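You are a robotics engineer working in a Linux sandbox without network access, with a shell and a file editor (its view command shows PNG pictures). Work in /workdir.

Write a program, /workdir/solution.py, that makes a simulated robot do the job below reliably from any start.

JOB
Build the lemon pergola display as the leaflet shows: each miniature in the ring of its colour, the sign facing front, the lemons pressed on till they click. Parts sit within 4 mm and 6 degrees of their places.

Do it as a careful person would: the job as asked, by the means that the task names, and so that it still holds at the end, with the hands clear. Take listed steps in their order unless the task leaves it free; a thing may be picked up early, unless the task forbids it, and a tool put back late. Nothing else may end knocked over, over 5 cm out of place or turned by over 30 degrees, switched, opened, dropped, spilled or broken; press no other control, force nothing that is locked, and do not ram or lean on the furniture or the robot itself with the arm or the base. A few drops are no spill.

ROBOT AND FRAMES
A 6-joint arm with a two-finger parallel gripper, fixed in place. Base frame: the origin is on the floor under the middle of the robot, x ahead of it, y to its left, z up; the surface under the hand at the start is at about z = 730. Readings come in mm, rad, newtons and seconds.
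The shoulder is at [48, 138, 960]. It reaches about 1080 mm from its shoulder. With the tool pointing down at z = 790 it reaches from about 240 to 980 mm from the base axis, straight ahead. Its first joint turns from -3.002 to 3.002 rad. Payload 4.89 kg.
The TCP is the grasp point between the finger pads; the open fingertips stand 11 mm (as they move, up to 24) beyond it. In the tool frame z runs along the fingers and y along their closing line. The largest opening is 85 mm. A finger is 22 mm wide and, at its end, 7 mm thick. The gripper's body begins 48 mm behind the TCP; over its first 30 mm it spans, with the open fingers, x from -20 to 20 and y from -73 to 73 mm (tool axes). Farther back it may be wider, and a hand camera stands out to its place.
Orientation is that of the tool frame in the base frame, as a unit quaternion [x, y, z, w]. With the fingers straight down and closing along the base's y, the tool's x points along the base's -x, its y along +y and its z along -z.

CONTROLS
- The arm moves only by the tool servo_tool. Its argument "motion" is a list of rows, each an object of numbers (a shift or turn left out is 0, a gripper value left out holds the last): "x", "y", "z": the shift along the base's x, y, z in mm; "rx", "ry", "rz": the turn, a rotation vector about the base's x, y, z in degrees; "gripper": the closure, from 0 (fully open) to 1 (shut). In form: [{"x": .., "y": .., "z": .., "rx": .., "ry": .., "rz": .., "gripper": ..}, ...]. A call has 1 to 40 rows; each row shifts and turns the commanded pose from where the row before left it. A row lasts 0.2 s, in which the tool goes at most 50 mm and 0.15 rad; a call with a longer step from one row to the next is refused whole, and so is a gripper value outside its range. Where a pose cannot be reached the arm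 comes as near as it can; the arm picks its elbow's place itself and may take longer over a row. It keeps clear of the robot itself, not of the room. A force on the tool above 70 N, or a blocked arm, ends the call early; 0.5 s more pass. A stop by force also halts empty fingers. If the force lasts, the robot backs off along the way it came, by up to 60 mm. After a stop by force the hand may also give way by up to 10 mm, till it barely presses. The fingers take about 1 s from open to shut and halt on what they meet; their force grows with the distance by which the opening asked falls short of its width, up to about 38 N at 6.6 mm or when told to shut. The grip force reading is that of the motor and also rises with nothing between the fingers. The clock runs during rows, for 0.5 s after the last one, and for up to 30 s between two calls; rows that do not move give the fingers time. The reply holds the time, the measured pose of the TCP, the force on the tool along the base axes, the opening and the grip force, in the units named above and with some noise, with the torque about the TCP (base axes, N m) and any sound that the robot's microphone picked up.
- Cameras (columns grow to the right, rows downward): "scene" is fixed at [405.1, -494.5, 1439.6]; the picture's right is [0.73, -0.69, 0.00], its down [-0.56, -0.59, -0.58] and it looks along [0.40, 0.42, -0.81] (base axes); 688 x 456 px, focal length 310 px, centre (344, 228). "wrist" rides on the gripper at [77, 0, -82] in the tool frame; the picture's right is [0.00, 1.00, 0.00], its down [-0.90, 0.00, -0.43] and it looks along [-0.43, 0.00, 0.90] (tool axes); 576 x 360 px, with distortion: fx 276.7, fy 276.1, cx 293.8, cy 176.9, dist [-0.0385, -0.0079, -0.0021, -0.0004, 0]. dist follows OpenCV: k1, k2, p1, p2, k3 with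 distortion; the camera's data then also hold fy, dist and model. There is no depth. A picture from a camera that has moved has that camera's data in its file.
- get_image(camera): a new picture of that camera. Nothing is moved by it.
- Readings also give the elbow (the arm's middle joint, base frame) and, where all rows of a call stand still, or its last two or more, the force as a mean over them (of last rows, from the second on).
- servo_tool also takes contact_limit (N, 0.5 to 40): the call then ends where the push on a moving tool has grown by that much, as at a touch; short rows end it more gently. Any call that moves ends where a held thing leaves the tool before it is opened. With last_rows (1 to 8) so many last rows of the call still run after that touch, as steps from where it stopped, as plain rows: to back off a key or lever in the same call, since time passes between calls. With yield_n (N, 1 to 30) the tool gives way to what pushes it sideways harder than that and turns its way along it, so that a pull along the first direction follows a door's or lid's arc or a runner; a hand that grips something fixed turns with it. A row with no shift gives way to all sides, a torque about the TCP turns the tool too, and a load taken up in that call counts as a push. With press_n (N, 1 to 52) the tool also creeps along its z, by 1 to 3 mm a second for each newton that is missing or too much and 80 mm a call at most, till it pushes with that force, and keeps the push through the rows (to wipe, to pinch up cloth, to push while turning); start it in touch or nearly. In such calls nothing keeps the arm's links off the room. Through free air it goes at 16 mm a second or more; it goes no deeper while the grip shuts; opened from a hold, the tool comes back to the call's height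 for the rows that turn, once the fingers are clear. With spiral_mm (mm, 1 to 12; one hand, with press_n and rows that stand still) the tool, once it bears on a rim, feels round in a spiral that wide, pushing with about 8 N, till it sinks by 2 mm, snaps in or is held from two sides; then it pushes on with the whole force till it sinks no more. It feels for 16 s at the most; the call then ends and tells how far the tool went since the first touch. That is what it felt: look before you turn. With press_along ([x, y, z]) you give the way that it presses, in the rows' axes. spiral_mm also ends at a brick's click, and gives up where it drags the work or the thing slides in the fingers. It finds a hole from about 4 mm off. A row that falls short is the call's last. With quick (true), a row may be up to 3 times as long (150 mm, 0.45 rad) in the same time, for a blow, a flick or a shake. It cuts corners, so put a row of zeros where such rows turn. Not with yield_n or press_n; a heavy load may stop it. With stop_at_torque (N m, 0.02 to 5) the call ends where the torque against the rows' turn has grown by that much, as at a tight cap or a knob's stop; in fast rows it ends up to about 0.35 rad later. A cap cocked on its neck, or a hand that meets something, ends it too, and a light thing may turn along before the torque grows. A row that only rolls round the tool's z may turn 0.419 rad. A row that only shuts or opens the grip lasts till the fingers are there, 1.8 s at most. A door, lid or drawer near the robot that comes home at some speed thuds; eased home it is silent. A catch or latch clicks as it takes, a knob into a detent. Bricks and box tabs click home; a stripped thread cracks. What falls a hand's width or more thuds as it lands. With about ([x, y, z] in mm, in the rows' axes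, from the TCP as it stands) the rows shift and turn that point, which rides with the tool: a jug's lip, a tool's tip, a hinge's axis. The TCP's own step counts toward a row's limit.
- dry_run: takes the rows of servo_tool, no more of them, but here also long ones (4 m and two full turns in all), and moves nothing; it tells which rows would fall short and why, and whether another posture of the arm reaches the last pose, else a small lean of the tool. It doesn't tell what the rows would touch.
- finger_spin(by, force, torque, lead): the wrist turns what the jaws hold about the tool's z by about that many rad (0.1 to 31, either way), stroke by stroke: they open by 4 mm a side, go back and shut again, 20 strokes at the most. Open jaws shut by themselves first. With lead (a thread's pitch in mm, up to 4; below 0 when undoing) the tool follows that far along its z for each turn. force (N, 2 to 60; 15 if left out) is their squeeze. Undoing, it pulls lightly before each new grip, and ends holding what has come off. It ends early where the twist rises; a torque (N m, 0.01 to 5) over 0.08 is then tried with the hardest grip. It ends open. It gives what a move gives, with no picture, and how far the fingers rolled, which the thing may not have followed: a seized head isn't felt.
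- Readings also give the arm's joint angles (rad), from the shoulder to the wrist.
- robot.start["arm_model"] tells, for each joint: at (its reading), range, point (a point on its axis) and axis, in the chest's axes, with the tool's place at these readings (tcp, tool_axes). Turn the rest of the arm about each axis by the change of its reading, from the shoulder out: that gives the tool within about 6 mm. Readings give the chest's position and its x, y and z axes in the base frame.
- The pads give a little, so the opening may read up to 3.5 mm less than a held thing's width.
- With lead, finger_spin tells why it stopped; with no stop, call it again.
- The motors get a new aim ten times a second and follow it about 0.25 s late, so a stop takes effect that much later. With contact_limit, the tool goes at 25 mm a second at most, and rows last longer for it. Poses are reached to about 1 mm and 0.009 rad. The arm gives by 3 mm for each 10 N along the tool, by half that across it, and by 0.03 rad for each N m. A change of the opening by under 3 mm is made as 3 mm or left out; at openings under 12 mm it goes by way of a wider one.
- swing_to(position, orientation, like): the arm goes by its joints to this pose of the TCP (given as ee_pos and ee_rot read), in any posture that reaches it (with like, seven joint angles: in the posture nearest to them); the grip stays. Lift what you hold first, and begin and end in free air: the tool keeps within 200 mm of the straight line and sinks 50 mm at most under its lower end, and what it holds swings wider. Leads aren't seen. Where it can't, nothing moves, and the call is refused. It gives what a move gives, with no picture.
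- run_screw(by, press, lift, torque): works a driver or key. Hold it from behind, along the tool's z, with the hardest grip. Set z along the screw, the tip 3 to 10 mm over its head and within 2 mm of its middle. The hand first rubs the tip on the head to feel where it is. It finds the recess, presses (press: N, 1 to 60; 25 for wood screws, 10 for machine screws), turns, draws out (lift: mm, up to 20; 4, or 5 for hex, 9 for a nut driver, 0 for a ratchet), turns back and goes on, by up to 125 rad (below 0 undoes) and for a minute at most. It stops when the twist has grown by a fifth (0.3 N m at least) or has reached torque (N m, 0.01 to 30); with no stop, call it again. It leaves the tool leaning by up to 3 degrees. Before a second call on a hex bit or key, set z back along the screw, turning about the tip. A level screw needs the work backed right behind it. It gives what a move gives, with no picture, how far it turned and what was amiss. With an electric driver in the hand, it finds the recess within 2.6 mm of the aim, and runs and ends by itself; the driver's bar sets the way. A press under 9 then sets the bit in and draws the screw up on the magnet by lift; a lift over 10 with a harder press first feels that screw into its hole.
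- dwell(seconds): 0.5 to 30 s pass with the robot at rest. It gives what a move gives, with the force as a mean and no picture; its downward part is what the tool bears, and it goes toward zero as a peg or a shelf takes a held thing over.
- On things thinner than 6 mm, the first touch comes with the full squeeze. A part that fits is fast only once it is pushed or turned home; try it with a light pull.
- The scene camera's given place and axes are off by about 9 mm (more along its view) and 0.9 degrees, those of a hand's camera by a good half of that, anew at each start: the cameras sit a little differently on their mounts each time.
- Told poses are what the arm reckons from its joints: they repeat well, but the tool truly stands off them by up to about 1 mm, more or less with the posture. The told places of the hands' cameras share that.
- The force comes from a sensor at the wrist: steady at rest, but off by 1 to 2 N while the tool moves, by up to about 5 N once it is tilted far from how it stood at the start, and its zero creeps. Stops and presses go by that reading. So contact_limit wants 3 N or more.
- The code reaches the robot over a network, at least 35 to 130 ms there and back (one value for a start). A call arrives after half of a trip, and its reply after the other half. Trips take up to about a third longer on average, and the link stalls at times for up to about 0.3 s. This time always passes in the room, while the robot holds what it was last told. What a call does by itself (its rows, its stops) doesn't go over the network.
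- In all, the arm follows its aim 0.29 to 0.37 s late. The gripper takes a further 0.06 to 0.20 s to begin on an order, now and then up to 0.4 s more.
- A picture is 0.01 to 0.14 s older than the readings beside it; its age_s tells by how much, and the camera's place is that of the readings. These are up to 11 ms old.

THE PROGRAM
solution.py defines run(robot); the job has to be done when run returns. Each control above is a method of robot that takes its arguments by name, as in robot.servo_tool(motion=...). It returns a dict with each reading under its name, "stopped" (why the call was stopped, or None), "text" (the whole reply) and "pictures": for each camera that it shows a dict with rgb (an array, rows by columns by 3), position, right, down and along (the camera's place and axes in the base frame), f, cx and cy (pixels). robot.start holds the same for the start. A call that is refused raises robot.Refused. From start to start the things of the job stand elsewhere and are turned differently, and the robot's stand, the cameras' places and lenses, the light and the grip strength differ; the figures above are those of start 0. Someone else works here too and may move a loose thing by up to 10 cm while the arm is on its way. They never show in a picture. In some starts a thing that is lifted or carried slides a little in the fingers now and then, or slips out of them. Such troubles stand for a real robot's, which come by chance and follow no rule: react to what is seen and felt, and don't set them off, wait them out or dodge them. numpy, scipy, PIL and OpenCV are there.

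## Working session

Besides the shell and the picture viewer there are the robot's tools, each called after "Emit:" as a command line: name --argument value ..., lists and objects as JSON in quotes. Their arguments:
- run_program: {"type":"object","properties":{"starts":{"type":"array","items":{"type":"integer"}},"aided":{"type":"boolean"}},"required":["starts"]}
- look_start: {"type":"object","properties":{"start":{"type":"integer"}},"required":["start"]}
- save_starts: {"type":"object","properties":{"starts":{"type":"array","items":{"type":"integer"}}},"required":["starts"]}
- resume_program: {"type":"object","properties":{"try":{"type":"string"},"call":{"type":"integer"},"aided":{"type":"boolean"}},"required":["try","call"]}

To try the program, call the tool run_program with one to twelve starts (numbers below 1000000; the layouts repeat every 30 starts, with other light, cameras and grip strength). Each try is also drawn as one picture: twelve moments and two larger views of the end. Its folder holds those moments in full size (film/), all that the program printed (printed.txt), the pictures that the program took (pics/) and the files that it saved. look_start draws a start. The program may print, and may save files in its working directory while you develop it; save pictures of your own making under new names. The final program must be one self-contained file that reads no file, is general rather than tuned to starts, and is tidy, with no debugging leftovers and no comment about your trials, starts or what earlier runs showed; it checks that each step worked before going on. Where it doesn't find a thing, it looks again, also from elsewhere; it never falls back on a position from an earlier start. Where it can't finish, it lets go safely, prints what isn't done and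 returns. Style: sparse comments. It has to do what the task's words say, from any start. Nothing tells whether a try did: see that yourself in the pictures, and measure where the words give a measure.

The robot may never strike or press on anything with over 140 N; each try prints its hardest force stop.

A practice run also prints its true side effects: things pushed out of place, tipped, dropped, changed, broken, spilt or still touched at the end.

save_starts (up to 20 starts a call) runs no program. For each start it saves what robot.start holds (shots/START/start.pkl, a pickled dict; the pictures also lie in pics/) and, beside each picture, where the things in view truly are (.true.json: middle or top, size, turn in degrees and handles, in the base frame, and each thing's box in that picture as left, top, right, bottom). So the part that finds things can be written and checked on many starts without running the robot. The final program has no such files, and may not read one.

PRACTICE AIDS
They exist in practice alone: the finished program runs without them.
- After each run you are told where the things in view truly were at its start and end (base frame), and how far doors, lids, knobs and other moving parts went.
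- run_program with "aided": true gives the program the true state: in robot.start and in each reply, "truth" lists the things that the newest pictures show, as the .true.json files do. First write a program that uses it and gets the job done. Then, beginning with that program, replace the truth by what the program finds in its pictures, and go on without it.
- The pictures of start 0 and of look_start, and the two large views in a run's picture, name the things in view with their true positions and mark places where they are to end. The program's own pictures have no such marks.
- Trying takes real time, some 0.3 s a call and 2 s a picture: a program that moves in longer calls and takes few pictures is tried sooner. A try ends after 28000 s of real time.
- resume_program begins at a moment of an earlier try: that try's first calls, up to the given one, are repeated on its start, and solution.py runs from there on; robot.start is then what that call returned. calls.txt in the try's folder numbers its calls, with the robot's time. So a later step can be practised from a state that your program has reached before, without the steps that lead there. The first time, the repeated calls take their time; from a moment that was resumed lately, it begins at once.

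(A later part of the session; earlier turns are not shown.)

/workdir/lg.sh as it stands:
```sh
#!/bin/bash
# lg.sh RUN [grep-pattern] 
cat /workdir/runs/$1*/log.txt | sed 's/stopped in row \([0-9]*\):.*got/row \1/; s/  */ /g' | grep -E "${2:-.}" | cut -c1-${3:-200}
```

```bash
cd /workdir && ls && cat src/h_build.py
```

```text
cal0.py
ck.py
dev.py
dev0.py
e1.py
e2.py
e3.py
e4.py
e5.py
e6.py
e7.py
e8.py
ed.py
ex.py
ex.sh
exlib.py
exp1.py
exp2.py
exp3.py
exp4.py
exp5.py
exp6.py
lg.sh
lib.py
m1.py
m2.py
mk.py
p1.py
p2.py
p3.py
p4.py
p5.py
p6.py
par.sh
pics
runs
shots
show.py
sm.sh
solution.py
src
src_bak1
src_bak2
src_bak3
src_bak4
src_bak5
src_bak6
src_bak7
src_bak8
src_bak9
start0
t1.py
t10.py
t11.py
t12.py
t13.py
t14.py
t15.py
t16.py
t17.py
t18.py
t19.py
t2.py
t20.py
t21.py
t22.py
t23.py
t24.py
t25.py
t26.py
t27.py
t28.py
t29.py
t3.py
t30.py
t31.py
t32.py
t33.py
t34.py
t35.py
t36.py
t37.py
t4.py
t40.py
t41.py
t42.py
t43.py
t44.py
t45.py
t46.py
t47.py
t48.py
t49.py
t5.py
t50.py
t51.py
t52.py
t53.py
t54.py
t55.py
t56.py
t57.py
t58.py
t59.py
t6.py
t60.py
t61.py
t62.py
t63.py
t64.py
t65.py
t66.py
t67.py
t68.py
t69.py
t7.py
t70.py
t71.py
t72.py
t73.py
t74.py
t75.py
t76.py
t77.py
t78.py
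t79.py
t8.py
t80.py
t81.py
t82.py
t9.py
tmp
tools.py
# ---------------------------------------------------------------- handling

BACK, LIFT = 65.0, 40.0
# Where to feel for a part's place, along the finger pads and across them.
JOGS = [(0, 0), (0, 0), (2.3, 0), (-2.3, 0), (0, 1.2), (0, -1.2), (4.6, 0), (-4.6, 0)]


def between_pads(shape, T):
    """A part's pose in the tool frame, once the closing pads have centred it and turned it flat against them."""
    if shape is LEMON:
        R = np.eye(4)
    elif isinstance(shape, Turned):
        R = swing(T[:3, 2], T[:3, 2] * [1, 0, 1])
    else:
        face = T[:3, 1 + np.abs(T[1, 1:3]).argmax()]
        R = swing(face, Y * np.sign(face[1]))
    T = shift(z=15) @ R @ shift(z=-15) @ T
    return shift(y=-apply(T, shape.middle)[1]) @ T


def starts_for(thing, askew):
    """The poses, with their costs, that a part may be taken for: closing fingers turn a bar that they meet askew."""
    if isinstance(thing.shape, Turned) or (thing.shape is SIGN and quarter_of(thing) % 2 == 0):
        return [(0, T) for T in variants(thing.shape, thing.pose)]
    if thing.shape is SIGN:
        return [(cost + abs(aside) + 2 * up, shift(z=up) @ T @ shift(z=aside))
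                for cost, T in ((0, thing.pose), (2, settled(thing).pose)) for aside in (0, -2.5, 2.5) for up in (0, 1.5)]
    return [(abs(a) / 5, rolled(thing.shape, thing.pose, a)) for a in range(-askew, askew + 1, 7)]


class Handler(Bench):
    """Takes parts up and puts them down."""

    def inspect(self, thing):
        """Looks at a loose part from two sides and updates it and its neighbours; gives the views."""
        views = self.look_twice(thing)
        z, blockers = self.fixtures[0].pose[2, 3], self.standing(thing)
        place = shift(*thing.middle[:2], z) @ turn(Z, heading(thing.pose[:, 2 if thing.shape is LEMON else 0]))
        under = boxes_of([*self.fixtures[2:], self.plinth])
        rivals = [Thing(thing.shape, T) for T in ways_to_rest(thing.shape, place, under)]
        if thing.shape is SIGN:
            seat, poses = (self.plinth, ON_END) if on_end(thing) else (self.fixtures[3], IN_HOLDER)
            rivals += [refit(Thing(SIGN, seat.pose @ T), views, blockers, 3.0) for T in poses]
        seen, merit = identify([thing] + rivals, views, blockers, 7.0, True)
        note('inspect', thing, seen.middle, seen.middle - thing.middle, 'tilt', angle(seen.pose[:3, 2], Z), 'merit', merit, things=[seen], views=views)  # DEV
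        if merit < merit_needed(seen, self.fixtures):
            self.misses.append(copy.copy(thing))
            raise Trouble(f"the {thing} is not where it was")
        thing.pose = seen.pose
        for other in self.neighbours(thing, 50):
            blockers = self.standing(other)
            seen = refit(other, views, blockers, 3.0, 0.5)
            if merit_of(seen, views, blockers) > max(other.shape.likely, merit_of(other, views, blockers) + 0.05):
                other.pose = seen.pose
        return views

    def neighbours(self, thing, reach):
        gaps = [(gap(t.boxes, apply(thing.pose, thing.shape.skin), reach), t) for t in self.loose if t is not thing]
        return [t for room, t in sorted(gaps, key=lambda g: g[0]) if room < reach]

    def lying_on(self, thing):
        """The loose parts that a thing would take along when it is lifted."""
        above = np.vstack([apply(shift(z=z) @ thing.pose, thing.shape.skin) for z in (8, 16, 24)])
        return [t for t in self.neighbours(thing, 20) if gap(t.boxes, above) < -2 and t.middle[2] > thing.middle[2]]

    def best_pose(self, choices, opening, boxes, rise, bound):
        """Of choices (cost, tool pose), the cheapest at which the hand can come, grip and leave."""
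        options, now = [], self.arm.kin.solve(self.arm.aim)
        for cost, T in choices:
            cost += (angle(T[:3, 2], -Z) / 30) ** 2 + sum(max(0, 4 - norm(T[:3, 3] - p) / 15) for p in self.snags)
            q = self.arm.kin.solve(T) if cost < bound else None
            if q is not None:
                wrist = 0.1 * abs(q[5]) + (0 if now is None else 0.05 * abs(q[5] - now[5]))
                options.append((cost + wrist + 3 * (abs(q[5]) > 2.85 or q[4] < 0.4), T))
        best = (bound, None)
        for cost, T in sorted(options, key=lambda o: o[0]):
            if cost >= best[0]:
                break
            ways = (shift(z=rise) @ T, T @ shift(z=-BACK), shift(z=6) @ T, T @ shift(z=-25), shift(z=rise / 2) @ T)
            reached = all(self.arm.kin.solve(P) is not None for P in ways[:2])
            room = np.inf if reached and self.clearance(T, opening, boxes) > 0.7 else 0
            for P in ways:
                if room > 1:
                    room = min(room, self.clearance(P, opening, boxes))
            if room > 1 and cost + max(0, 16 / room - 2) < best[0]:
                best = cost + max(0, 16 / room - 2), T
        return best

    def effort(self, thing, boxes, bound=30.0, holds=None, askew=35):
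        """The cost of the easiest way to take a part from among the boxes."""
        starts = starts_for(thing, askew)
        for hold in holds_for(thing.shape, quarter_of(thing)) if holds is None else holds:
            if hold.cost < bound:
                tools = [(cost + hold.cost, T @ hold.tool) for cost, T in starts]
                bound = self.best_pose(tools, hold.opening, boxes, LIFT, bound)[0]
        return bound

    def plan(self, thing, goals, rise, askew=14, bound=30.0, later=()):
        """The best way to take a part to one of the goals: (cost, hold, pose to pick, pose to place), or None.

        The hand has to keep clear of the boxes in later, too, at the goal.
        """
        boxes, starts, best = self.obstacles(thing), starts_for(thing, askew), None
        for hold in holds_for(thing.shape, quarter_of(thing)):
            if hold.cost >= bound:
                break
            first, pick = self.best_pose([(cost + 1.5 * self.failed[hold], T @ hold.tool) for cost, T in starts],
                                         hold.opening, boxes, LIFT, bound - hold.cost)
            if pick is not None:
                second, place = self.best_pose([(0, T @ hold.tool) for T in goals], hold.opening, boxes + list(later),
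                                               rise, bound - hold.cost - first)
                if place is not None:
                    bound = hold.cost + first + second
                    best = bound, hold, pick, place
        return best

    def centred(self, thing, hold, T):
        """T, shifted along the closing line to where the fingers have most room between a part and what lies beside it."""
        def squeeze(P):
            pads = apply(shift(z=4) @ P, hand_skin(hold.opening)[0][0])
            room = np.minimum(distances(beside, pads), distances(thing.boxes, pads) + 1.5)
            return round(np.square(np.maximum(0, 4.5 - room)).sum())

        beside = boxes_near(self.standing(thing), T[:3, 3], 80)
        return min((T @ shift(y=y) for y in sorted(np.arange(-5, 5.1, 0.5), key=abs)), key=squeeze)

    def seize(self, thing, hold, T, views):
        """Grips a part with the tool at T."""
        arm, self.hold = self.arm, hold
        arm.grip(hold.opening)
        self.travel(T @ shift(z=-BACK))
        arm.resync()
        view, blockers = self.look(), self.standing(thing)
        seen = refit(thing, views + [view], blockers, doubt=0.3)
        merit = merit_of(seen, [view], blockers)
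        note('hover', seen.middle - thing.middle, 'merit', merit, things=[seen], views=[view])  # DEV
        if merit < 0.6 * thing.shape.likely and support(seen.shape, seen.pose, [view], blockers)[0] < 0.5:
            raise Trouble(f"the {thing} is not where it was")
        T, thing.pose = shift(*seen.middle - thing.middle) @ T, seen.pose
        if not np.allclose(T, self.centred(thing, hold, T)): note('centred', (inv(T) @ self.centred(thing, hold, T))[1, 3])  # DEV
        T = self.centred(thing, hold, T)
        near = T @ shift(z=8 - BACK)
        arm.send(arm.path(arm.aim, near, 8) + arm.path(near, T, 5), contact_limit=6)
        if apply(inv(T), arm.pose[:3, 3])[2] < -3.5:
            note('snag', apply(inv(T), arm.pose[:3, 3]), np.degrees(rotvec(inv(T) @ arm.pose)), arm.opening, T[:3, :3].T @ arm.reply["force"], 100 * T[:3, :3].T @ arm.reply["wrist_torque"], things=[thing], views=[self.look()])  # DEV
            self.snags.append(T[:3, 3])
            arm.go(T @ shift(z=-BACK), 10)
            raise Trouble(f"the fingers met something on their way to the {thing}")
        arm.grip(0)
        note('shut', arm.opening, arm.reply["force"], (arm.pose - T)[:3, 3])  # DEV
        if not 0.6 * hold.width < arm.opening < hold.width + 7.5:
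            arm.grip(max(hold.opening, arm.opening + 8))
            arm.go(T @ shift(z=-BACK), 10)
            raise Trouble(f"the fingers did not close on the {thing}")
        seat = between_pads(thing.shape, inv(arm.pose) @ thing.pose)
        self.held = Thing(thing.shape, nearest_variant(thing.shape, seat, inv(hold.tool)), thing.colour)

    def pick(self, thing, hold, T, views):
        """Grips a loose part with the tool at T and lifts it."""
        self.seize(thing, hold, T, views)
        self.loose.remove(thing)
        self.origin = self.in_hand().pose
        if not self.draw_out(LIFT):
            self.loose.append(self.release())
            raise Trouble(f"the {thing} did not come away")

    def draw_out(self, height):
        """Lifts the held part with a light pull, rocking it where it binds; tells whether it came free."""
        arm, start = self.arm, self.arm.aim
        for rock in (0, 0.7, 1.4, 2, 2):
            rises = np.arange(height, arm.aim[2, 3] - start[2, 3], -1 if rock else -5)[:0:-1]
            poses = [shift(z=z) @ start @ shift(y=rock * np.sin(z)) @ turn(Z, rock * np.sin(1.6 * z)) for z in rises]
            if arm.send(poses + [shift(z=height) @ start], contact_limit=8):
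                return True
            note('BINDS', self.held, rock, (arm.pose - start)[:3, 3], arm.reply["force"], arm.reply["stopped"])  # DEV
            if not self.holding():
                raise Trouble(f"the {self.held} has slipped out")
        return False

    def in_hand(self):
        """The held part, in the base frame."""
        return Thing(self.held.shape, self.arm.pose @ self.held.pose, self.held.colour)

    def holding(self):
        return self.held is not None and self.arm.opening > 0.55 * self.hold.width

    def fit_in_hand(self, view, level, down, swivel, start=np.eye(4)):
        """The held part's pose in a view and its support, if it may have slid and swivelled between the pads."""
        part, pads = self.in_hand(), self.arm.pose @ shift(z=15)
        pads = placed(swing(pads[:3, 2], np.cross(pads[:3, 1], np.cross(pads[:3, 1], Z))) @ pads, pads[:3, 3])
        return fit(part.shape, part.pose @ start, [view], (level, 0.25, down, 0.004, swivel, 0.004), 10 * (down > 1),
                   self.standing(), pads)

    def sight(self, T):
        """Finds how the part sits in the fingers, from pictures at T and beside it; gives the support for that."""
        boxes, views = self.obstacles(), []
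        asides = [shift(x, y, 8) @ T for x, y in product((-9, 9), repeat=2)]
        for pose in (max(asides, key=lambda P: self.clearance(P, self.arm.opening, boxes, self.load())), T):
            self.travel(pose)
            if not self.holding():
                raise Trouble(f"the {self.held} has slipped out")
            views.append(self.look())
        view = copy.copy(views[1])
        view.twin = views[0]
        # One picture tells little about depth, so it must speak clearly for a slide. Of a thin part it shows too little.
        along = Z if isinstance(self.held.shape, Turned) else X
        fits, slides = [], [(0, 0, 0.15, 0.02, 0.001), (0.05, 0, 0.1, 3, 0.06), (0.17, 0, 3, 3, 0.06)]
        slides += [(0.3, slid, 3, 3, 0.06) for slid in (-45, -30, -15, 15, 30, 45) if self.held.shape is not LEMON]
        for doubt, slid, *slack in slides[:1] if self.hold.width < 6 else slides:
            T, merit = self.fit_in_hand(view, *slack, shift(*slid * along))
            fits.append((merit - doubt, merit, T))
            part, pads = self.in_hand(), self.arm.pose @ shift(z=15)  # DEV
            if doubt < 0.2 or merit - doubt >= max(f[0] for f in fits): note('in hand', doubt, (inv(pads) @ T @ inv(part.pose) @ pads)[:3, 3], np.degrees(rotvec(inv(pads) @ T @ inv(part.pose) @ pads)), 'merit', merit, things=[Thing(part.shape, T), part], views=views)  # DEV
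        self.held.pose = inv(self.arm.pose) @ max(fits, key=lambda f: f[0])[2]
        return max(f[1] for f in fits)

    def release(self):
        """Opens the fingers and draws them back; gives the part as it was let go."""
        self.arm.ease()
        part = self.in_hand()
        self.arm.grip(max(self.hold.opening, self.arm.opening + 7))
        self.held = None
        self.arm.go(self.arm.aim @ shift(z=-BACK), 10)
        return part

    def set_down(self, goal):
        """Puts the held part down at a pose, as a loose part."""
        self.sight(shift(z=LIFT) @ goal @ inv(self.held.pose))
        T = goal @ inv(self.held.pose)
        self.travel(shift(z=25) @ T)
        self.arm.creep(shift(z=25) @ T, self.held.pose[:3, 3])
        self.arm.push(4, 27.5)
        note('set down', self.arm.pose[2, 3] - T[2, 3])  # DEV
        feelers = np.vstack([self.load(), hand_skin(round(self.arm.opening))[0][0]])
        if apply(self.arm.pose, feelers)[:, 2].min() > apply(T, self.load())[:, 2].min() + 6:
            self.arm.go(shift(z=LIFT) @ T, 10)
            raise Trouble(f"the {self.held} met something on its way down")
        self.loose.append(settled(self.release()))

    def touch(self, thing, point):
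        """Sets the shut fingers on a point of a part, from above; tells whether there was room for that."""
        tools = [(0, shift(*point) @ downward(yaw, pitch) @ shift(z=-fingertip(0)))
                 for yaw in range(0, 360, 15) for pitch in (0, 10)]
        T = self.best_pose(tools, 0, self.obstacles(thing), 20, 30)[1]
< truncated lines 379-588 >
    def bears(self, site):
        return any(site in other.on for other in self.sites if other.part)

    def judge(self, site, views, slack):
        """What the views tell of a placed part: it is "good", "high", "astray" or "gone"; None where they are unclear."""
        def credit(thing):
            """A clear outline counts even where a sheen hides the colour."""
            return max(merit_of(thing, views, blockers), support(shape, thing.pose, views, blockers)[0] - 0.25)

        part, shape = site.part, site.shape
        nominal, blockers = self.plinth.pose @ site.plan, self.standing(part)
        guesses = [(0, part.pose), (0.03, site.pose(self.plinth.pose))]
        if not self.bears(site):
            guesses.append((0.06, shift(z=site.sink / 2) @ guesses[1][1]))
        if shape in (POST, BEAM):
            foot = placed(nominal, apply(self.plinth.pose, (*site.plan[:2, 3], -POST_SINK)))
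            guesses += [(0.05, foot @ turn(X, lean) @ inv(foot) @ nominal) for lean in (-2.2, 2.2)]
            guesses += [(0.05, nominal @ shift(x)) for x in (-5, 5)]
        fits = [(doubt, refit(Thing(shape, T, part.colour), views, blockers, 3.0)) for doubt, T in guesses]
        seen = max(fits, key=lambda f: credit(f[1]) - f[0])[1]
        merit = credit(seen)
        T = nearest_variant(shape, seen.pose, nominal)
        off = seen.middle - apply(nominal, shape.middle)
        askew = np.degrees(norm(rotvec(T @ inv(nearest_variant(shape, nominal, T)))))
        note('measure', part, inv(self.plinth.pose)[:3, :3] @ off, askew, 'merit', merit, things=[seen], views=views)  # DEV
        if merit < shape.likely:
            shown = np.mean([view.sees(apply(part.pose, shape.core), blockers) for view in views])
            return "gone" if merit < 0.2 and shown > 0.4 else None
        part.pose = T
        cocked = shape is RAFTER and off[2] + 55 * abs(T[2, 0]) > slack + 1.3
        in_line = norm(off[:2]) < (5 if site.on else 3) and askew < 4.8 and not cocked
        if site.clicked or (in_line and abs(off[2]) < slack):
            return "good"
        return "high" if shape is LEMON or (in_line and askew < 3 and off[2] > 0 and shape is not RAFTER) else "astray"

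    def confirm(self, site, slack=2.0):
        """Checks that the part sits in its place, and presses it home where it stands high."""
        views, verdict = [self.look()], None
        for presses in range(3):
            views.append(self.look_at(site.part, views))
            self.track(views[-2:])
            verdict = self.judge(site, views[-2:], slack if presses == 0 else 3.2)
            if site.shape is LEMON and not site.clicked and verdict != "gone":
                verdict = "high"
            if verdict == "high" and presses < 2:
                self.press_home(site)
                views = [self.look()]
            elif verdict:
                break
        site.doubtful = verdict != "good"
        if verdict and site.doubtful and not self.bears(site) and (site.shape is not LEMON or verdict == "gone"):
            self.loose.append(site.part)
            site.part, site.clicked = None, False
        if verdict == "gone":
            raise Trouble(f"the {site} has fallen")

    def review(self):
        """Looks at the whole display from three sides, and near by at each part that does not seem right."""
        views = []
        for _ in range(3):
            views.append(self.look_at(Thing(DISPLAY, self.plinth.pose), views, 270))
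        self.track(views)
        for site in self.sites:
            if site.doubtful or (not self.bears(site) and self.judge(site, views, 3.2) not in ("good", None)):
                self.confirm(site, 3.2)
            elif site.shape is BEAM:
                self.judge(site, views, 3.2)
        for site in self.sites:
            if site.shape is LEMON and site.leaning(self.plinth.pose):
                self.true_up(site)

    def direct(self, thing, site):
        """The plan that takes a part straight to its place, or None."""
        if thing.kind == site.kind and not quarter_of(thing) and not self.lying_on(thing):
            goals = variants(site.shape, site.pose(self.plinth.pose))
            return self.plan(thing, goals, site.sink + 15, bound=24 if on_end(thing) else 16)
        return None

    def choose(self, site):
        """The loose part to take next: one that lies in the site's way, or else the handiest one for it."""
        def cost(thing):
            return -1 if on_end(thing) else (self.direct(thing, site) or [99])[0]

        room = np.vstack([apply(shift(z=z) @ site.pose(self.plinth.pose), site.shape.skin) for z in (0, 15, 30)])
        things = ([t for t in self.loose if gap(t.boxes, room) < 1]
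                  or [t for t in self.loose if t.kind == site.kind])
        if not things:
            raise Trouble(f"no {Thing(site.shape, None, site.colour)} is to be seen")
        return min(things, key=cost)

    def stopovers(self, thing, site):
        """Sets of poses in which to leave a part, first those from which it can go on to the site."""
        def handy(poses, goals, bound, held_as=0):
            holds = [hold for hold in holds_for(shape, held_as) if self.best_pose(
                [(hold.cost + 1, T @ hold.tool) for T in goals], hold.opening, boxes, site.sink + 15, bound)[0] < bound]
            return (T for T in poses
                    if all(self.effort(Thing(shape, shift(x) @ T), boxes, bound, holds, 0) < bound for x in (roll, 0)))

        shape, quarter, boxes = thing.shape, quarter_of(thing), self.obstacles(thing)
        turns = [turn(Y, tilt) for tilt in {BOTTLE: (0, 90), LEMON: (0, 103), POST: (90,)}.get(shape, ())]
        turns, roll = turns or [turn(X, 90 * quarter)], 0 if shape is SIGN else 20
        places = variants(shape, site.pose(self.plinth.pose))
        # A part that lies on the wrong face is stood on its end, where it can be taken from another side.
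        if thing.kind == site.kind and shape is SIGN:
            stands = [self.plinth.pose @ T for T in ON_END[:4]]
            stands = [T for T in stands if norm(rotvec(T @ inv(thing.pose))) > 0.5]
            if quarter % 2 == 0 or abs(thing.pose[2, 2]) < 0.1:
                yield from (handy(stands, places, 14), stands)
            yield handy(self.free_places(thing, turns[0]), stands, 12, quarter)
        elif thing.kind == site.kind:
            for R in [turn(Y, 90)] if quarter else turns:
                poses = handy(self.free_places(thing, R)[:360], places, 9)
                yield chain.from_iterable(variants(shape, T) for T in poses) if quarter else poses
        for R in turns:
            yield self.free_places(thing, R)

    def to_come(self, thing):
        """The boxes of the parts that are yet to be placed, up to the last one of a thing's kind."""
        last = max(k for k, site in enumerate(self.sites) if site.shape is thing.shape)
        return boxes_of(Thing(site.shape, self.plinth.pose @ site.plan) for site in self.sites[:last + 1] if not site.part)

    def staging(self, thing, site):
        """The plan that takes a part to a stopover, or None."""
        if self.effort(thing, self.obstacles(thing)) >= 30:
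            return None
        plans = []
        for goals in self.stopovers(thing, site):
            plans += filter(None, [self.plan(thing, list(islice(goals, 96)), LIFT, 35, later=self.to_come(thing))])
            if plans and (plans[-1][0] < 16 or thing.shape is not LEMON):
                break
        return min(plans, key=lambda plan: plan[0], default=None)

    def precarious(self):
        """The lemons on the brink of a tray, from where a jolt could send them off the table; the worst first."""
        def brink(thing):
            inside = [tray.shape.boxes[0][1] - np.abs(apply(inv(tray.pose), thing.middle)) for tray in self.fixtures[2:]]
            return abs(max(room[:2].min() for room in inside) - 2)

        front = self.fixtures[0].pose[0, 3] + 200
        return sorted((t for t in self.loose if t.shape is LEMON and prone(t) and brink(t) < 10 and t.middle[0] < front),
                      key=brink)

    def urgent(self, site):
        """A loose part to move first: it may roll away, or would be hard to take once more of the display stands."""
        for thing in [] if site.shape is LEMON else self.precarious():
            if self.staging(thing, site):
                return thing
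        boxes = self.obstacles(*self.loose)
        for thing in self.loose:
            later = self.effort(thing, boxes + self.to_come(thing))
            if later > 15 or (later > 8 and self.effort(thing, boxes) < later - 5):
                note('hemmed in', thing, thing.middle, later)  # DEV
                if not self.lying_on(thing) and self.staging(thing, site):
                    return thing
        return None

    def rearrange(self, thing, site, views):
        """Moves a part that can't go straight to its place, or else one that is in its way."""
        crowded = self.effort(thing, self.obstacles(*self.loose)) < 30
        for other in self.lying_on(thing) or [thing] + self.neighbours(thing, 40 if crowded else 8)[:3]:
            if other is not thing or self.view is not views[-1]:
                views = self.inspect(other)
            plan = self.staging(other, site)
            if plan:
                _, hold, pick, place = plan
                note('stage', other, plan[0], 'tilts', angle(pick[:3, 2], -Z), angle(place[:3, 2], -Z), 'open', hold.opening, hold.tool[:3, 3], 'to', place[:3, 3])  # DEV
                self.pick(other, hold, pick, views)
                goal = Thing(other.shape, place @ inv(hold.tool))
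                return (self.stand_in_slot if goal.shape is SIGN and on_end(goal) else self.set_down)(goal.pose)
        if isinstance(thing.shape, Turned) or np.ptp(apply(thing.pose, thing.shape.skin)[:, 2]) > 40:
            raise Trouble(f"the {thing} can't be taken")
        return self.slide(thing)

    def gauge(self, site):
        """Measures anew what a site rests on, since that has some play; gives the views of each part."""
        seen, views = {}, None
        for below in site.on:
            if below.shape is POST or not views:
                views = self.look_twice(below.part if below.shape is POST else Thing(site.shape, site.pose(self.plinth.pose)))
                self.track(views)
            seen[below] = views
            if self.judge(below, views, 3.2) in ("gone", "high"):
                self.confirm(below, 3.2)
            if not below.part:
                raise Trouble(f"the {below} has come loose")
        return seen

    def true_up(self, site):
        """Measures the posts or beams under a site, and draws one that leans back into line."""
        for turns_left in (2, 1, 0):
            views = self.gauge(site)
            below = site.leaning(self.plinth.pose)
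            note('gauge', (inv(self.plinth.pose)[:2, :3] @ np.subtract(*site.bearings(self.plinth.pose)).T).T.ravel(), 'STRAIGHTEN' if below else '')  # DEV
            plan = below and turns_left and self.plan(below.part, variants(below.shape, below.part.pose), 10, 0, 12)
            if not plan:
                return
            self.seize(below.part, plan[1], plan[2], views[below])
            goal = nearest_variant(below.shape, self.plinth.pose @ below.plan, self.in_hand().pose) @ inv(self.held.pose)
            goal[2, 3] = self.arm.pose[2, 3]
            self.arm.go(goal, 1.5, contact_limit=8)
            self.arm.creep(goal, 15 * Z)
            note('straightened', self.arm.reply['stopped'], self.arm.reply['force'])  # DEV
            below.part = self.release()

    def advance(self, site):
        """Fills a site, or prepares for that."""
        thing = self.urgent(site)
        if thing:
            return self.rearrange(thing, site, self.inspect(thing))
        if site.on:
            self.true_up(site)
        thing = self.choose(site)
        views = self.inspect(thing)
        plan = self.direct(thing, site)
        if plan is None:
            return self.rearrange(thing, site, views)
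        _, hold, pick, place = plan
        note('plan', plan[0], 'tilts', angle(pick[:3, 2], -Z), angle(place[:3, 2], -Z), 'open', hold.opening, hold.tool[:3, 3])  # DEV
        self.pick(thing, hold, pick, views)
        clicks = self.arm.clicks
        self.put(site, place)
        site.part, site.clicked = self.release(), site.shape is LEMON and self.arm.clicks > clicks
        self.confirm(site)

    def let_go(self):
        """Puts a part that is still in the fingers back where it came from, or else on a bare spot."""
        if self.holding():
            level = placed(settled(Thing(self.held.shape, self.origin)).pose, 0)
            for goal in [self.origin] + self.free_places(self.in_hand(), level)[:12]:
                with suppress(Trouble):
                    return self.set_down(goal)
            if self.holding():
                self.arm.push(4, 400)
                self.loose.append(self.release())
        self.held = None

    def build(self):
        """Works until all sites are filled and looked over, or one step has failed too often."""
        tries, lost = Counter(), False
        while True:
            site = next((site for site in self.sites if not site.part), None)
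            tries[site] += 1
            if tries[site] > (12 if site else 3):
                return
            try:
                if lost:
                    self.let_go()
                    self.survey()
                    lost = False
                checkpoint(self)  # DEV
                self.hold = None
                if site:
                    self.advance(site)
                else:
                    self.review()
                    if not self.wanted():
                        return
            except Trouble as trouble:
                note('TROUBLE', trouble); self.troubles += 1  # DEV
                if self.troubles > MAX_TROUBLES: return  # DEV
                self.trouble, lost = trouble, True
                self.failed[self.hold] += 1

    def stand_back(self):
        with suppress(Trouble):
            self.let_go()
            self.travel(placed(downward(), apply(self.fixtures[0].pose, (20, 60, 330))), 85)


def run(robot):
    builder = Builder(robot)
    builder.troubles = 0  # DEV
    try:
        builder.settle_in()
    except Trouble as trouble:
        print(f"Nothing is built: {trouble}.")
        return
    builder.build()
    builder.stand_back()
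    for site in builder.sites:
        if site.part and site.doubtful:
            print(f"Not sure: the {site} may not sit right.")
    missing = Counter(str(Thing(shape, None, colour)) for shape, colour in builder.wanted())
    if missing:
        print(f"Not placed: {', '.join(f'{count} x {name}' for name, count in missing.items())}; {builder.trouble}.")
    else:
        print("All parts are placed.")


MAX_TROUBLES = 7  # DEV
```

```bash
cd /workdir && cat t48.py; cat t73.py; cat mk.py; cat ed.py
```

```text
from dev import *
import sys
r=Run(sys.argv[1]);tiles=[]
for key,c,k in eval(sys.argv[2]):
    for text,ths,vs in r.entries(key,None,c,c):
        im=draw(vs[k],[(t.shape,t.pose) for t in ths[:1]],1).copy();cv2.putText(im,f'{key} {c}',(5,20),0,.6,(255,0,255),2);tiles.append(im)
if len(tiles)%2: tiles.append(tiles[0]*0)
cv2.imwrite('tmp/a.png',np.vstack([np.hstack(tiles[i:i+2]) for i in range(0,len(tiles),2)])[...,::-1]);print('ok')
from dev import *
import lib,sys
out=[]
lib.note=lambda *a,**k: out.append(a)
for name in sys.argv[1:]:
    r=Run(name);n=0
    for text,ths,calls in r.log:
        if 'measure' not in text: continue
        c=int(text.split()[0]);later=[k for k in r.d['ck'] if k>=c]
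        for ck in ([max(k for k in r.d['ck'] if k<c)]+later[:1]):
            b=r.builder(ck);S=[s for s in b.sites if s.part and s.shape.name==ths[0][0] and norm(s.part.pose[:3,3]-ths[0][1][:3,3])<15]
            if S: break
        else: print('skip',text);continue
        if len(r.cache)>12: r.cache.clear()
        v=b.judge(S[0],[r.view(k) for k in calls],3.2);a=out[-1];n+=1
        w=text.replace('[',' ').replace(']',' ').split()
        if v!='good' or norm(np.array([float(x) for x in w[-6:-3]])-a[2])>1: print(name,text,'->',v,a[2],round(a[3],1),round(a[5],2))
    print(name,n)
"""mk.py [final | RUN CALL]"""
import sys,glob,re
lib=''.join(open(f).read() for f in sorted(glob.glob('/workdir/src/[a-y]_*.py')))
if sys.argv[1:]==['final']:
    out=''.join(l for l in lib.splitlines(True) if '# DEV' not in l)
else:
    res=(sys.argv[1],int(sys.argv[2]),int(sys.argv[-1])) if len(sys.argv)>2 else None
    out=lib+open('/workdir/src/z_dev.py').read()+f'RESUME = {res!r}\n'
compile(out,'solution.py','exec');open('/workdir/solution.py','w').write(out);print(len(out.splitlines()),'lines')
def sub(f,a,b,n=1):
    f='/workdir/src/'+f
    s=open(f).read(); assert s.count(a)>=1,(f,a); open(f,'w').write(s.replace(a,b) if n==0 else s.replace(a,b,n))
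def between(f,a,b,new):
    f='/workdir/src/'+f
    s=open(f).read(); i=s.index(a); j=s.index(b,i+1) if b else len(s); open(f,'w').write(s[:i]+new+s[j:])
```

```bash
cd /workdir && sed -n 225,440p src/h_build.py
```

```text
    def set_down(self, goal):
        """Puts the held part down at a pose, as a loose part."""
        self.sight(shift(z=LIFT) @ goal @ inv(self.held.pose))
        T = goal @ inv(self.held.pose)
        self.travel(shift(z=25) @ T)
        self.arm.creep(shift(z=25) @ T, self.held.pose[:3, 3])
        self.arm.push(4, 27.5)
        note('set down', self.arm.pose[2, 3] - T[2, 3])  # DEV
        feelers = np.vstack([self.load(), hand_skin(round(self.arm.opening))[0][0]])
        if apply(self.arm.pose, feelers)[:, 2].min() > apply(T, self.load())[:, 2].min() + 6:
            self.arm.go(shift(z=LIFT) @ T, 10)
            raise Trouble(f"the {self.held} met something on its way down")
        self.loose.append(settled(self.release()))

    def touch(self, thing, point):
        """Sets the shut fingers on a point of a part, from above; tells whether there was room for that."""
        tools = [(0, shift(*point) @ downward(yaw, pitch) @ shift(z=-fingertip(0)))
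                 for yaw in range(0, 360, 15) for pitch in (0, 10)]
        T = self.best_pose(tools, 0, self.obstacles(thing), 20, 30)[1]
        if T is None:
            return False
        self.travel(T @ shift(z=-BACK))
        self.arm.grip(0)
        self.arm.creep(shift(z=8) @ T, fingertip(0) * Z)
        self.arm.push(4, 30)
        return True

    def lift_off(self):
        self.arm.resync()
        self.arm.go(shift(z=BACK) @ self.arm.aim, 10)
        self.arm.resync()

    def slide(self, thing):
        """Slides a flat-faced part that the fingers can't get around to where they can."""
        def free(way):
            points = np.vstack([apply(shift(*t * way + 3 * Z) @ thing.pose, shape.skin) for t in (0.25, 0.5, 0.75, 1)])
            return gap(boxes, points) > 0 and (thing.middle + way)[0] > self.fixtures[0].pose[0, 3] + 45

        shape, boxes, best = thing.shape, self.obstacles(thing), (22, None)
        ways = [apply(turn(Z, heading(thing.pose[:, 0]) + a), d * X) for d in (25, 50) for a in range(0, 360, 45)]
        for way in filter(free, ways):
            cost = self.effort(Thing(shape, shift(*way) @ thing.pose), boxes, best[0])
            if cost < best[0] - 1:
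                best = cost, way
        top = thing.middle + Z * (shape.size / 2 / np.maximum(np.abs(thing.pose[2, :3]), 0.01)).min()
        note('slide', thing, *best)  # DEV
        if best[1] is None or not self.touch(thing, top):
            raise Trouble(f"the {thing} can't be taken")
        self.arm.go(shift(*best[1]) @ self.arm.aim, 4, press_n=5, press_along=[0, 0, -1])
        note('slid', self.arm.reply["force"], apply(self.arm.pose, fingertip(0) * Z) - top)  # DEV
        self.lift_off()
        thing.pose = shift(*best[1]) @ thing.pose

    def free_places(self, thing, R):
        """Poses with the turn R, at any heading, on bare stretches of the table and the trays; handiest first."""
        shape, places = thing.shape, []
        points = apply(R, skin([(np.eye(4), shape.size / 2)], 20))
        topples = isinstance(shape, Turned) or on_end(Thing(shape, R))
        for ground in (self.fixtures[0], *self.fixtures[2:]):
            B, half = ground.boxes[0]
            others = [b for b in self.obstacles(thing) if b[0][2, 3] + b[1][2] > B[2, 3] + half[2] + 2]
            far = [min(half[0], 380 - half[0]), half[1]]
            edge = max(45, 0.6 * np.ptp(points[:, 2])) if topples and ground.shape is TABLE else 12
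            for x, y, yaw in product(*[np.arange(-h, f, 35) for h, f in zip(half, far)], range(0, 180, 30)):
                T = shift(x, y, half[2] - points[:, 2].min()) @ turn(Z, yaw)
                flat = apply(T, points)[:, :2]
                reach = norm((B @ T)[:2, 3] - self.arm.kin.base[:2])
                if 420 < reach < 880 and (flat > edge - half[:2]).all() and (flat < np.subtract(far, edge)).all():
                    room = gap(others, apply(B @ T, points), 60)
                    if room > 12 and norm((B @ T)[:2, 3] - thing.middle[:2]) > 40:
                        apart = min(norm((B @ T - self.plinth.pose)[:2, 3]), 350)
                        inland = min((B @ T - self.fixtures[0].pose)[0, 3], 160) if topples else 0
                        places.append((abs(reach - 640) / 10 - room - apart / 5 - inland / 4, B @ T))
        return [T @ turn(Z, yaw) @ R @ shift(*-shape.middle)
                for _, T in sorted(places, key=lambda p: p[0]) for yaw in (0, 180)]


# ---------------------------------------------------------------- building

class Builder(Handler):
    """Puts the parts in their places, in the order of the leaflet."""

    trouble = "a part would not stay in its place"

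    def track(self, views):
        """Follows the plinth, and the parts on it, in views that show it."""
        blockers = self.standing(self.plinth) + (self.in_hand().boxes if self.held else [])
        T, merit = fit(PLINTH, self.plinth.pose, views, (3, 3, 1, 0, 0, 0.02), 5, blockers)
        count = support(PLINTH, T, views, blockers)[1]
        note('  track', (T - self.plinth.pose)[:3, 3], heading(T[:, 0]) - heading(self.plinth.pose[:, 0]), (merit, count), things=[Thing(PLINTH, T)], views=views)  # DEV
        if count > 60:
            if merit < 0.45:
                raise Trouble("the plinth is not where it was")
            self.shift_display(T)

    def target(self, site):
        """The tool pose that puts the held part in its place."""
        goal = nearest_variant(site.shape, site.pose(self.plinth.pose), self.in_hand().pose)
        return goal @ inv(self.held.pose)

    def level_sign(self, T):
        """Rests the sign on the plinth in front of its slot, which turns it straight in the fingers again."""
        arm, foot = self.arm, self.held.pose[:3, 3]
        T = shift(*-9 * self.plinth.pose[:3, 1] + SIGN_SINK * Z) @ T
        arm.go(shift(z=16) @ T, 6)
        arm.push(12, 24)
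        high = (apply(arm.pose, foot) - apply(T, foot))[2]
        note('levelled', high)  # DEV
        self.held.pose = inv(arm.pose) @ shift(z=-high) @ arm.pose @ self.held.pose
        arm.go(shift(z=22) @ arm.aim, 6)

    def lead_in(self, T):
        """Wiggles one corner of the sign into the slot and up to its end, so that the other corner clears the rim."""
        def tool(end, tilt, outward, aside, high):
            move = shift(end * (65 + outward), aside, high) @ turn(Y, end * tilt) @ shift(-65 * end)
            return T @ self.held.pose @ move @ inv(self.held.pose)

        arm, boxes, near = self.arm, self.obstacles(), np.copysign(1, self.hold.tool[0, 3])
        end = max((near, -near), key=lambda end: min(2, self.clearance(tool(end, 7, 0, 0, 5), arm.opening, boxes)))
        stops = [(7, -4, 0, 13), (7, -4, 0, 10), (7, -4, 1.1, 9), (7, -4, -1.1, 7.5), (7, -4, 1.1, 6), (7, -4, 0, 4.5),
                 (7, 1.4, 0, 4.5), (3.5, 1.7, 0, 4.5), (0, 1.7, 0, 5), (0, 0.5, 0, 3)]
        poses = [tool(end, *stop) for a, b in zip(stops, stops[1:]) for stop in np.linspace(a, b, 4)]
        arm.go(shift(z=4) @ poses[0], 6)
        arm.creep(poses[0], apply(self.held.pose, (65 * end, 0, 0)))
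        arm.send([arm.aim @ inv(poses[0]) @ pose for pose in poses], contact_limit=12)
        note('led in', end, arm.reply['stopped'], arm.reply['force'], arm.reply['wrist_torque'])  # DEV

    def stand_in_slot(self, goal):
        """Stands the sign on its end in the slot, feeling for that with one corner."""
        arm, corner = self.arm, self.plinth.pose @ shift(21, SLOT_Y, -SIGN_SINK)
        self.sight(shift(z=LIFT) @ goal @ inv(self.held.pose))
        T = goal @ inv(self.held.pose)
        tip = inv(T) @ corner
        cocked = corner @ turn(Y, 7) @ inv(tip)
        self.travel(shift(z=25) @ cocked)
        arm.creep(shift(z=SIGN_SINK + 4) @ cocked, tip[:3, 3])
        bias = arm.reply["force"][2]
        arm.push(4, SIGN_SINK + 4)
        note('slot touch', bias, (inv(corner) @ arm.pose @ tip)[:3, 3], arm.reply["force"])  # DEV
        if (arm.pose @ tip - corner)[2, 3] > 5:
            arm.send([arm.aim] * 5, press_n=max(3, 8 + bias), press_along=[0, 0, -1], spiral_mm=5)
            note('spiral', (inv(corner) @ arm.pose @ tip)[:3, 3], arm.reply["force"], [l for l in arm.reply['text'].split('\n') if len(l) > 60 and not l.startswith(('chest', 'joint', 'elbow'))])  # DEV
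        arm.resync()
        if (arm.pose @ tip - corner)[2, 3] > 5 and self.draw_out(LIFT):
            raise Trouble("the sign does not go in")
        arm.go(arm.aim @ inv(cocked) @ T, 1.5, contact_limit=10)
        note('upright', (inv(corner) @ arm.pose @ tip)[:3, 3], arm.reply["force"], arm.reply["stopped"])  # DEV
        self.loose.append(self.release())

    def thread(self):
        """Lowers a beam just over the tips of its pins; tells whether it took both, as else it swivels in the fingers."""
        def seat(view):
            return inv(view.tool) @ self.fit_in_hand(view, 0.1, 3, 0.06)[0]

        before = seat(self.look())
        free = self.arm.push(5, 8)
        swivel = np.degrees(rotvec(seat(self.look()) @ inv(before))[1])
        note('threaded', free, swivel, self.arm.reply["force"], 10 * np.array(self.arm.reply["wrist_torque"]))  # DEV
        return free and abs(swivel) < 1.1

    def insert(self, site, attempt):
        """Lets the held part down into its place; tells whether it went in. Later attempts feel about for it."""
        arm, shape = self.arm, site.shape
        self.travel(shift(z=site.sink + 12) @ self.target(site))
        self.track([self.look()])
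        if shape is SIGN and attempt:
            self.level_sign(self.target(site))
        T, foot, clicks = self.target(site), self.held.pose[:3, 3].copy(), arm.clicks
        along = unit(np.cross(T[:3, 1], Z))
        T = shift(*JOGS[attempt] @ np.array([along, np.cross(Z, along)])) @ T
        if shape is SIGN:
            self.lead_in(T)
        else:
            arm.creep(shift(z=site.sink + 3) @ T, foot)
        if shape is BEAM and not self.thread():
            return False

        def high():
            return (apply(arm.pose, foot) - apply(T, foot))[2]

        def entered():
            return high() < (12 if shape is BEAM else site.sink - 2)

        def seated():
            return arm.clicks > clicks if shape is LEMON else high() < (0.8 if isinstance(shape, Turned) else 3.2)

        arm.push(5, high() + 8)
        note('lowered', 'high', high(), (apply(arm.pose, foot) - apply(T, foot))[:2], arm.reply["force"], arm.reply["wrist_torque"])  # DEV
        if not seated() and shape is not RAFTER and (entered() or shape in (BOTTLE, POST)):
            arm.push(11, high() + 10)
            note('pushed', 'high', high(), (apply(arm.pose, foot) - apply(T, foot))[:2], arm.reply["force"], arm.reply["wrist_torque"])  # DEV
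        if not seated() and entered() and (isinstance(shape, Turned) or (attempt >= 2 and shape is not RAFTER)):
            arm.push(26 if shape in (BOTTLE, POST) else 18, high() + 15)
            note('pushed hard', 'high', high(), (apply(arm.pose, foot) - apply(T, foot))[:2], arm.reply["force"], arm.reply["wrist_torque"])  # DEV
        if shape is LEMON and not seated() and high() < 6:
            # It may be let go for a harder press only if it really is on the pin.
            part = refit(self.in_hand(), [self.look()], self.standing(), 6.0, 0.5)
            return norm(part.pose[:3, 3] - apply(T, foot) - 2 * Z) < 4.5
        return seated() if shape is LEMON else -5 < high() < (5 if shape is BOTTLE else 3.2)

    def put(self, site, place):
        """Carries the held part over its place and works it in."""
        top = max(apply(t.pose, t.shape.skin)[:, 2].max() for t in self.built())
        for attempt in range(len(JOGS)):
            above = self.raised(place, place[2, 3] + top + 20 - apply(place, self.load())[:, 2].min())
            if self.sight(above) < 0.48 and site.shape is BEAM:
                raise Trouble("the beam has slid in the fingers")
            self.track([self.view])
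            if self.insert(site, attempt) or not self.draw_out(site.sink + 14):
                return
            place = self.target(site)
        raise Trouble(f"the {self.held} does not go in")

    def press_home(self, site):
        """Presses on top of a part with the shut fingers, a lemon until it clicks."""
```

```bash
cd /workdir && ./lg.sh 068_start85 'sign|TROUBLE' 170 | head -40; python3 t48.py 068_start85 "[('measure',741,0),('measure',741,1)]"
```

```text
 185 336.1 inspect sign [557.3 -479.9 758.8] [0.6 -1.8 -2.2] tilt 4.19 merit 0.85
 209 380.3 measure sign [0.2 0.1 -1.2] 0.82 merit 0.79
 325 604.6 TROUBLE the arm was stopped on its way (stopped in row 4: the held thing left the tool; the commanded pose is now the measured one)
 525 980.2 TROUBLE the arm was stopped on its way (stopped in row 4: the held thing left the tool; the commanded pose is now the measured one)
 737 1318.2 measure sign [0.2 1.2 -4.1] 0.61 merit 0.59
 741 1330.7 measure sign [0.4 1.5 -4.2] 0.23 merit 0.50
 741 1330.7 hemmed in sign [628.2 21.0 765.3] 30.00
 745 1340.2 inspect sign [632.5 27.3 770.4] [4.3 6.3 5.1] tilt 72.34 merit 0.60
 745 1340.2 slide sign 2.20 [19.9 45.9 0.0]
 745 1340.2 TROUBLE the sign can't be taken
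 769 1395.9 hemmed in sign [626.4 12.1 812.5] 30.00
 773 1431.4 inspect sign [629.7 32.7 812.5] [3.3 20.6 -0.0] tilt 89.81 merit 0.03
 773 1431.4 TROUBLE the sign is not where it was
 805 1495.0 TROUBLE no sign is to be seen
 831 1583.8 inspect sign [430.3 571.7 739.4] [-1.9 -0.0 0.1] tilt 127.02 merit 0.20
 831 1583.8 TROUBLE the sign is not where it was
 855 1614.8 hemmed in sign [627.0 11.5 812.3] 30.00
 859 1650.4 inspect sign [604.5 -47.1 757.1] [-22.5 -58.6 -55.3] tilt 95.66 merit 0.05
 859 1650.4 TROUBLE the sign is not where it was
 891 1714.4 TROUBLE no sign is to be seen
ok
```

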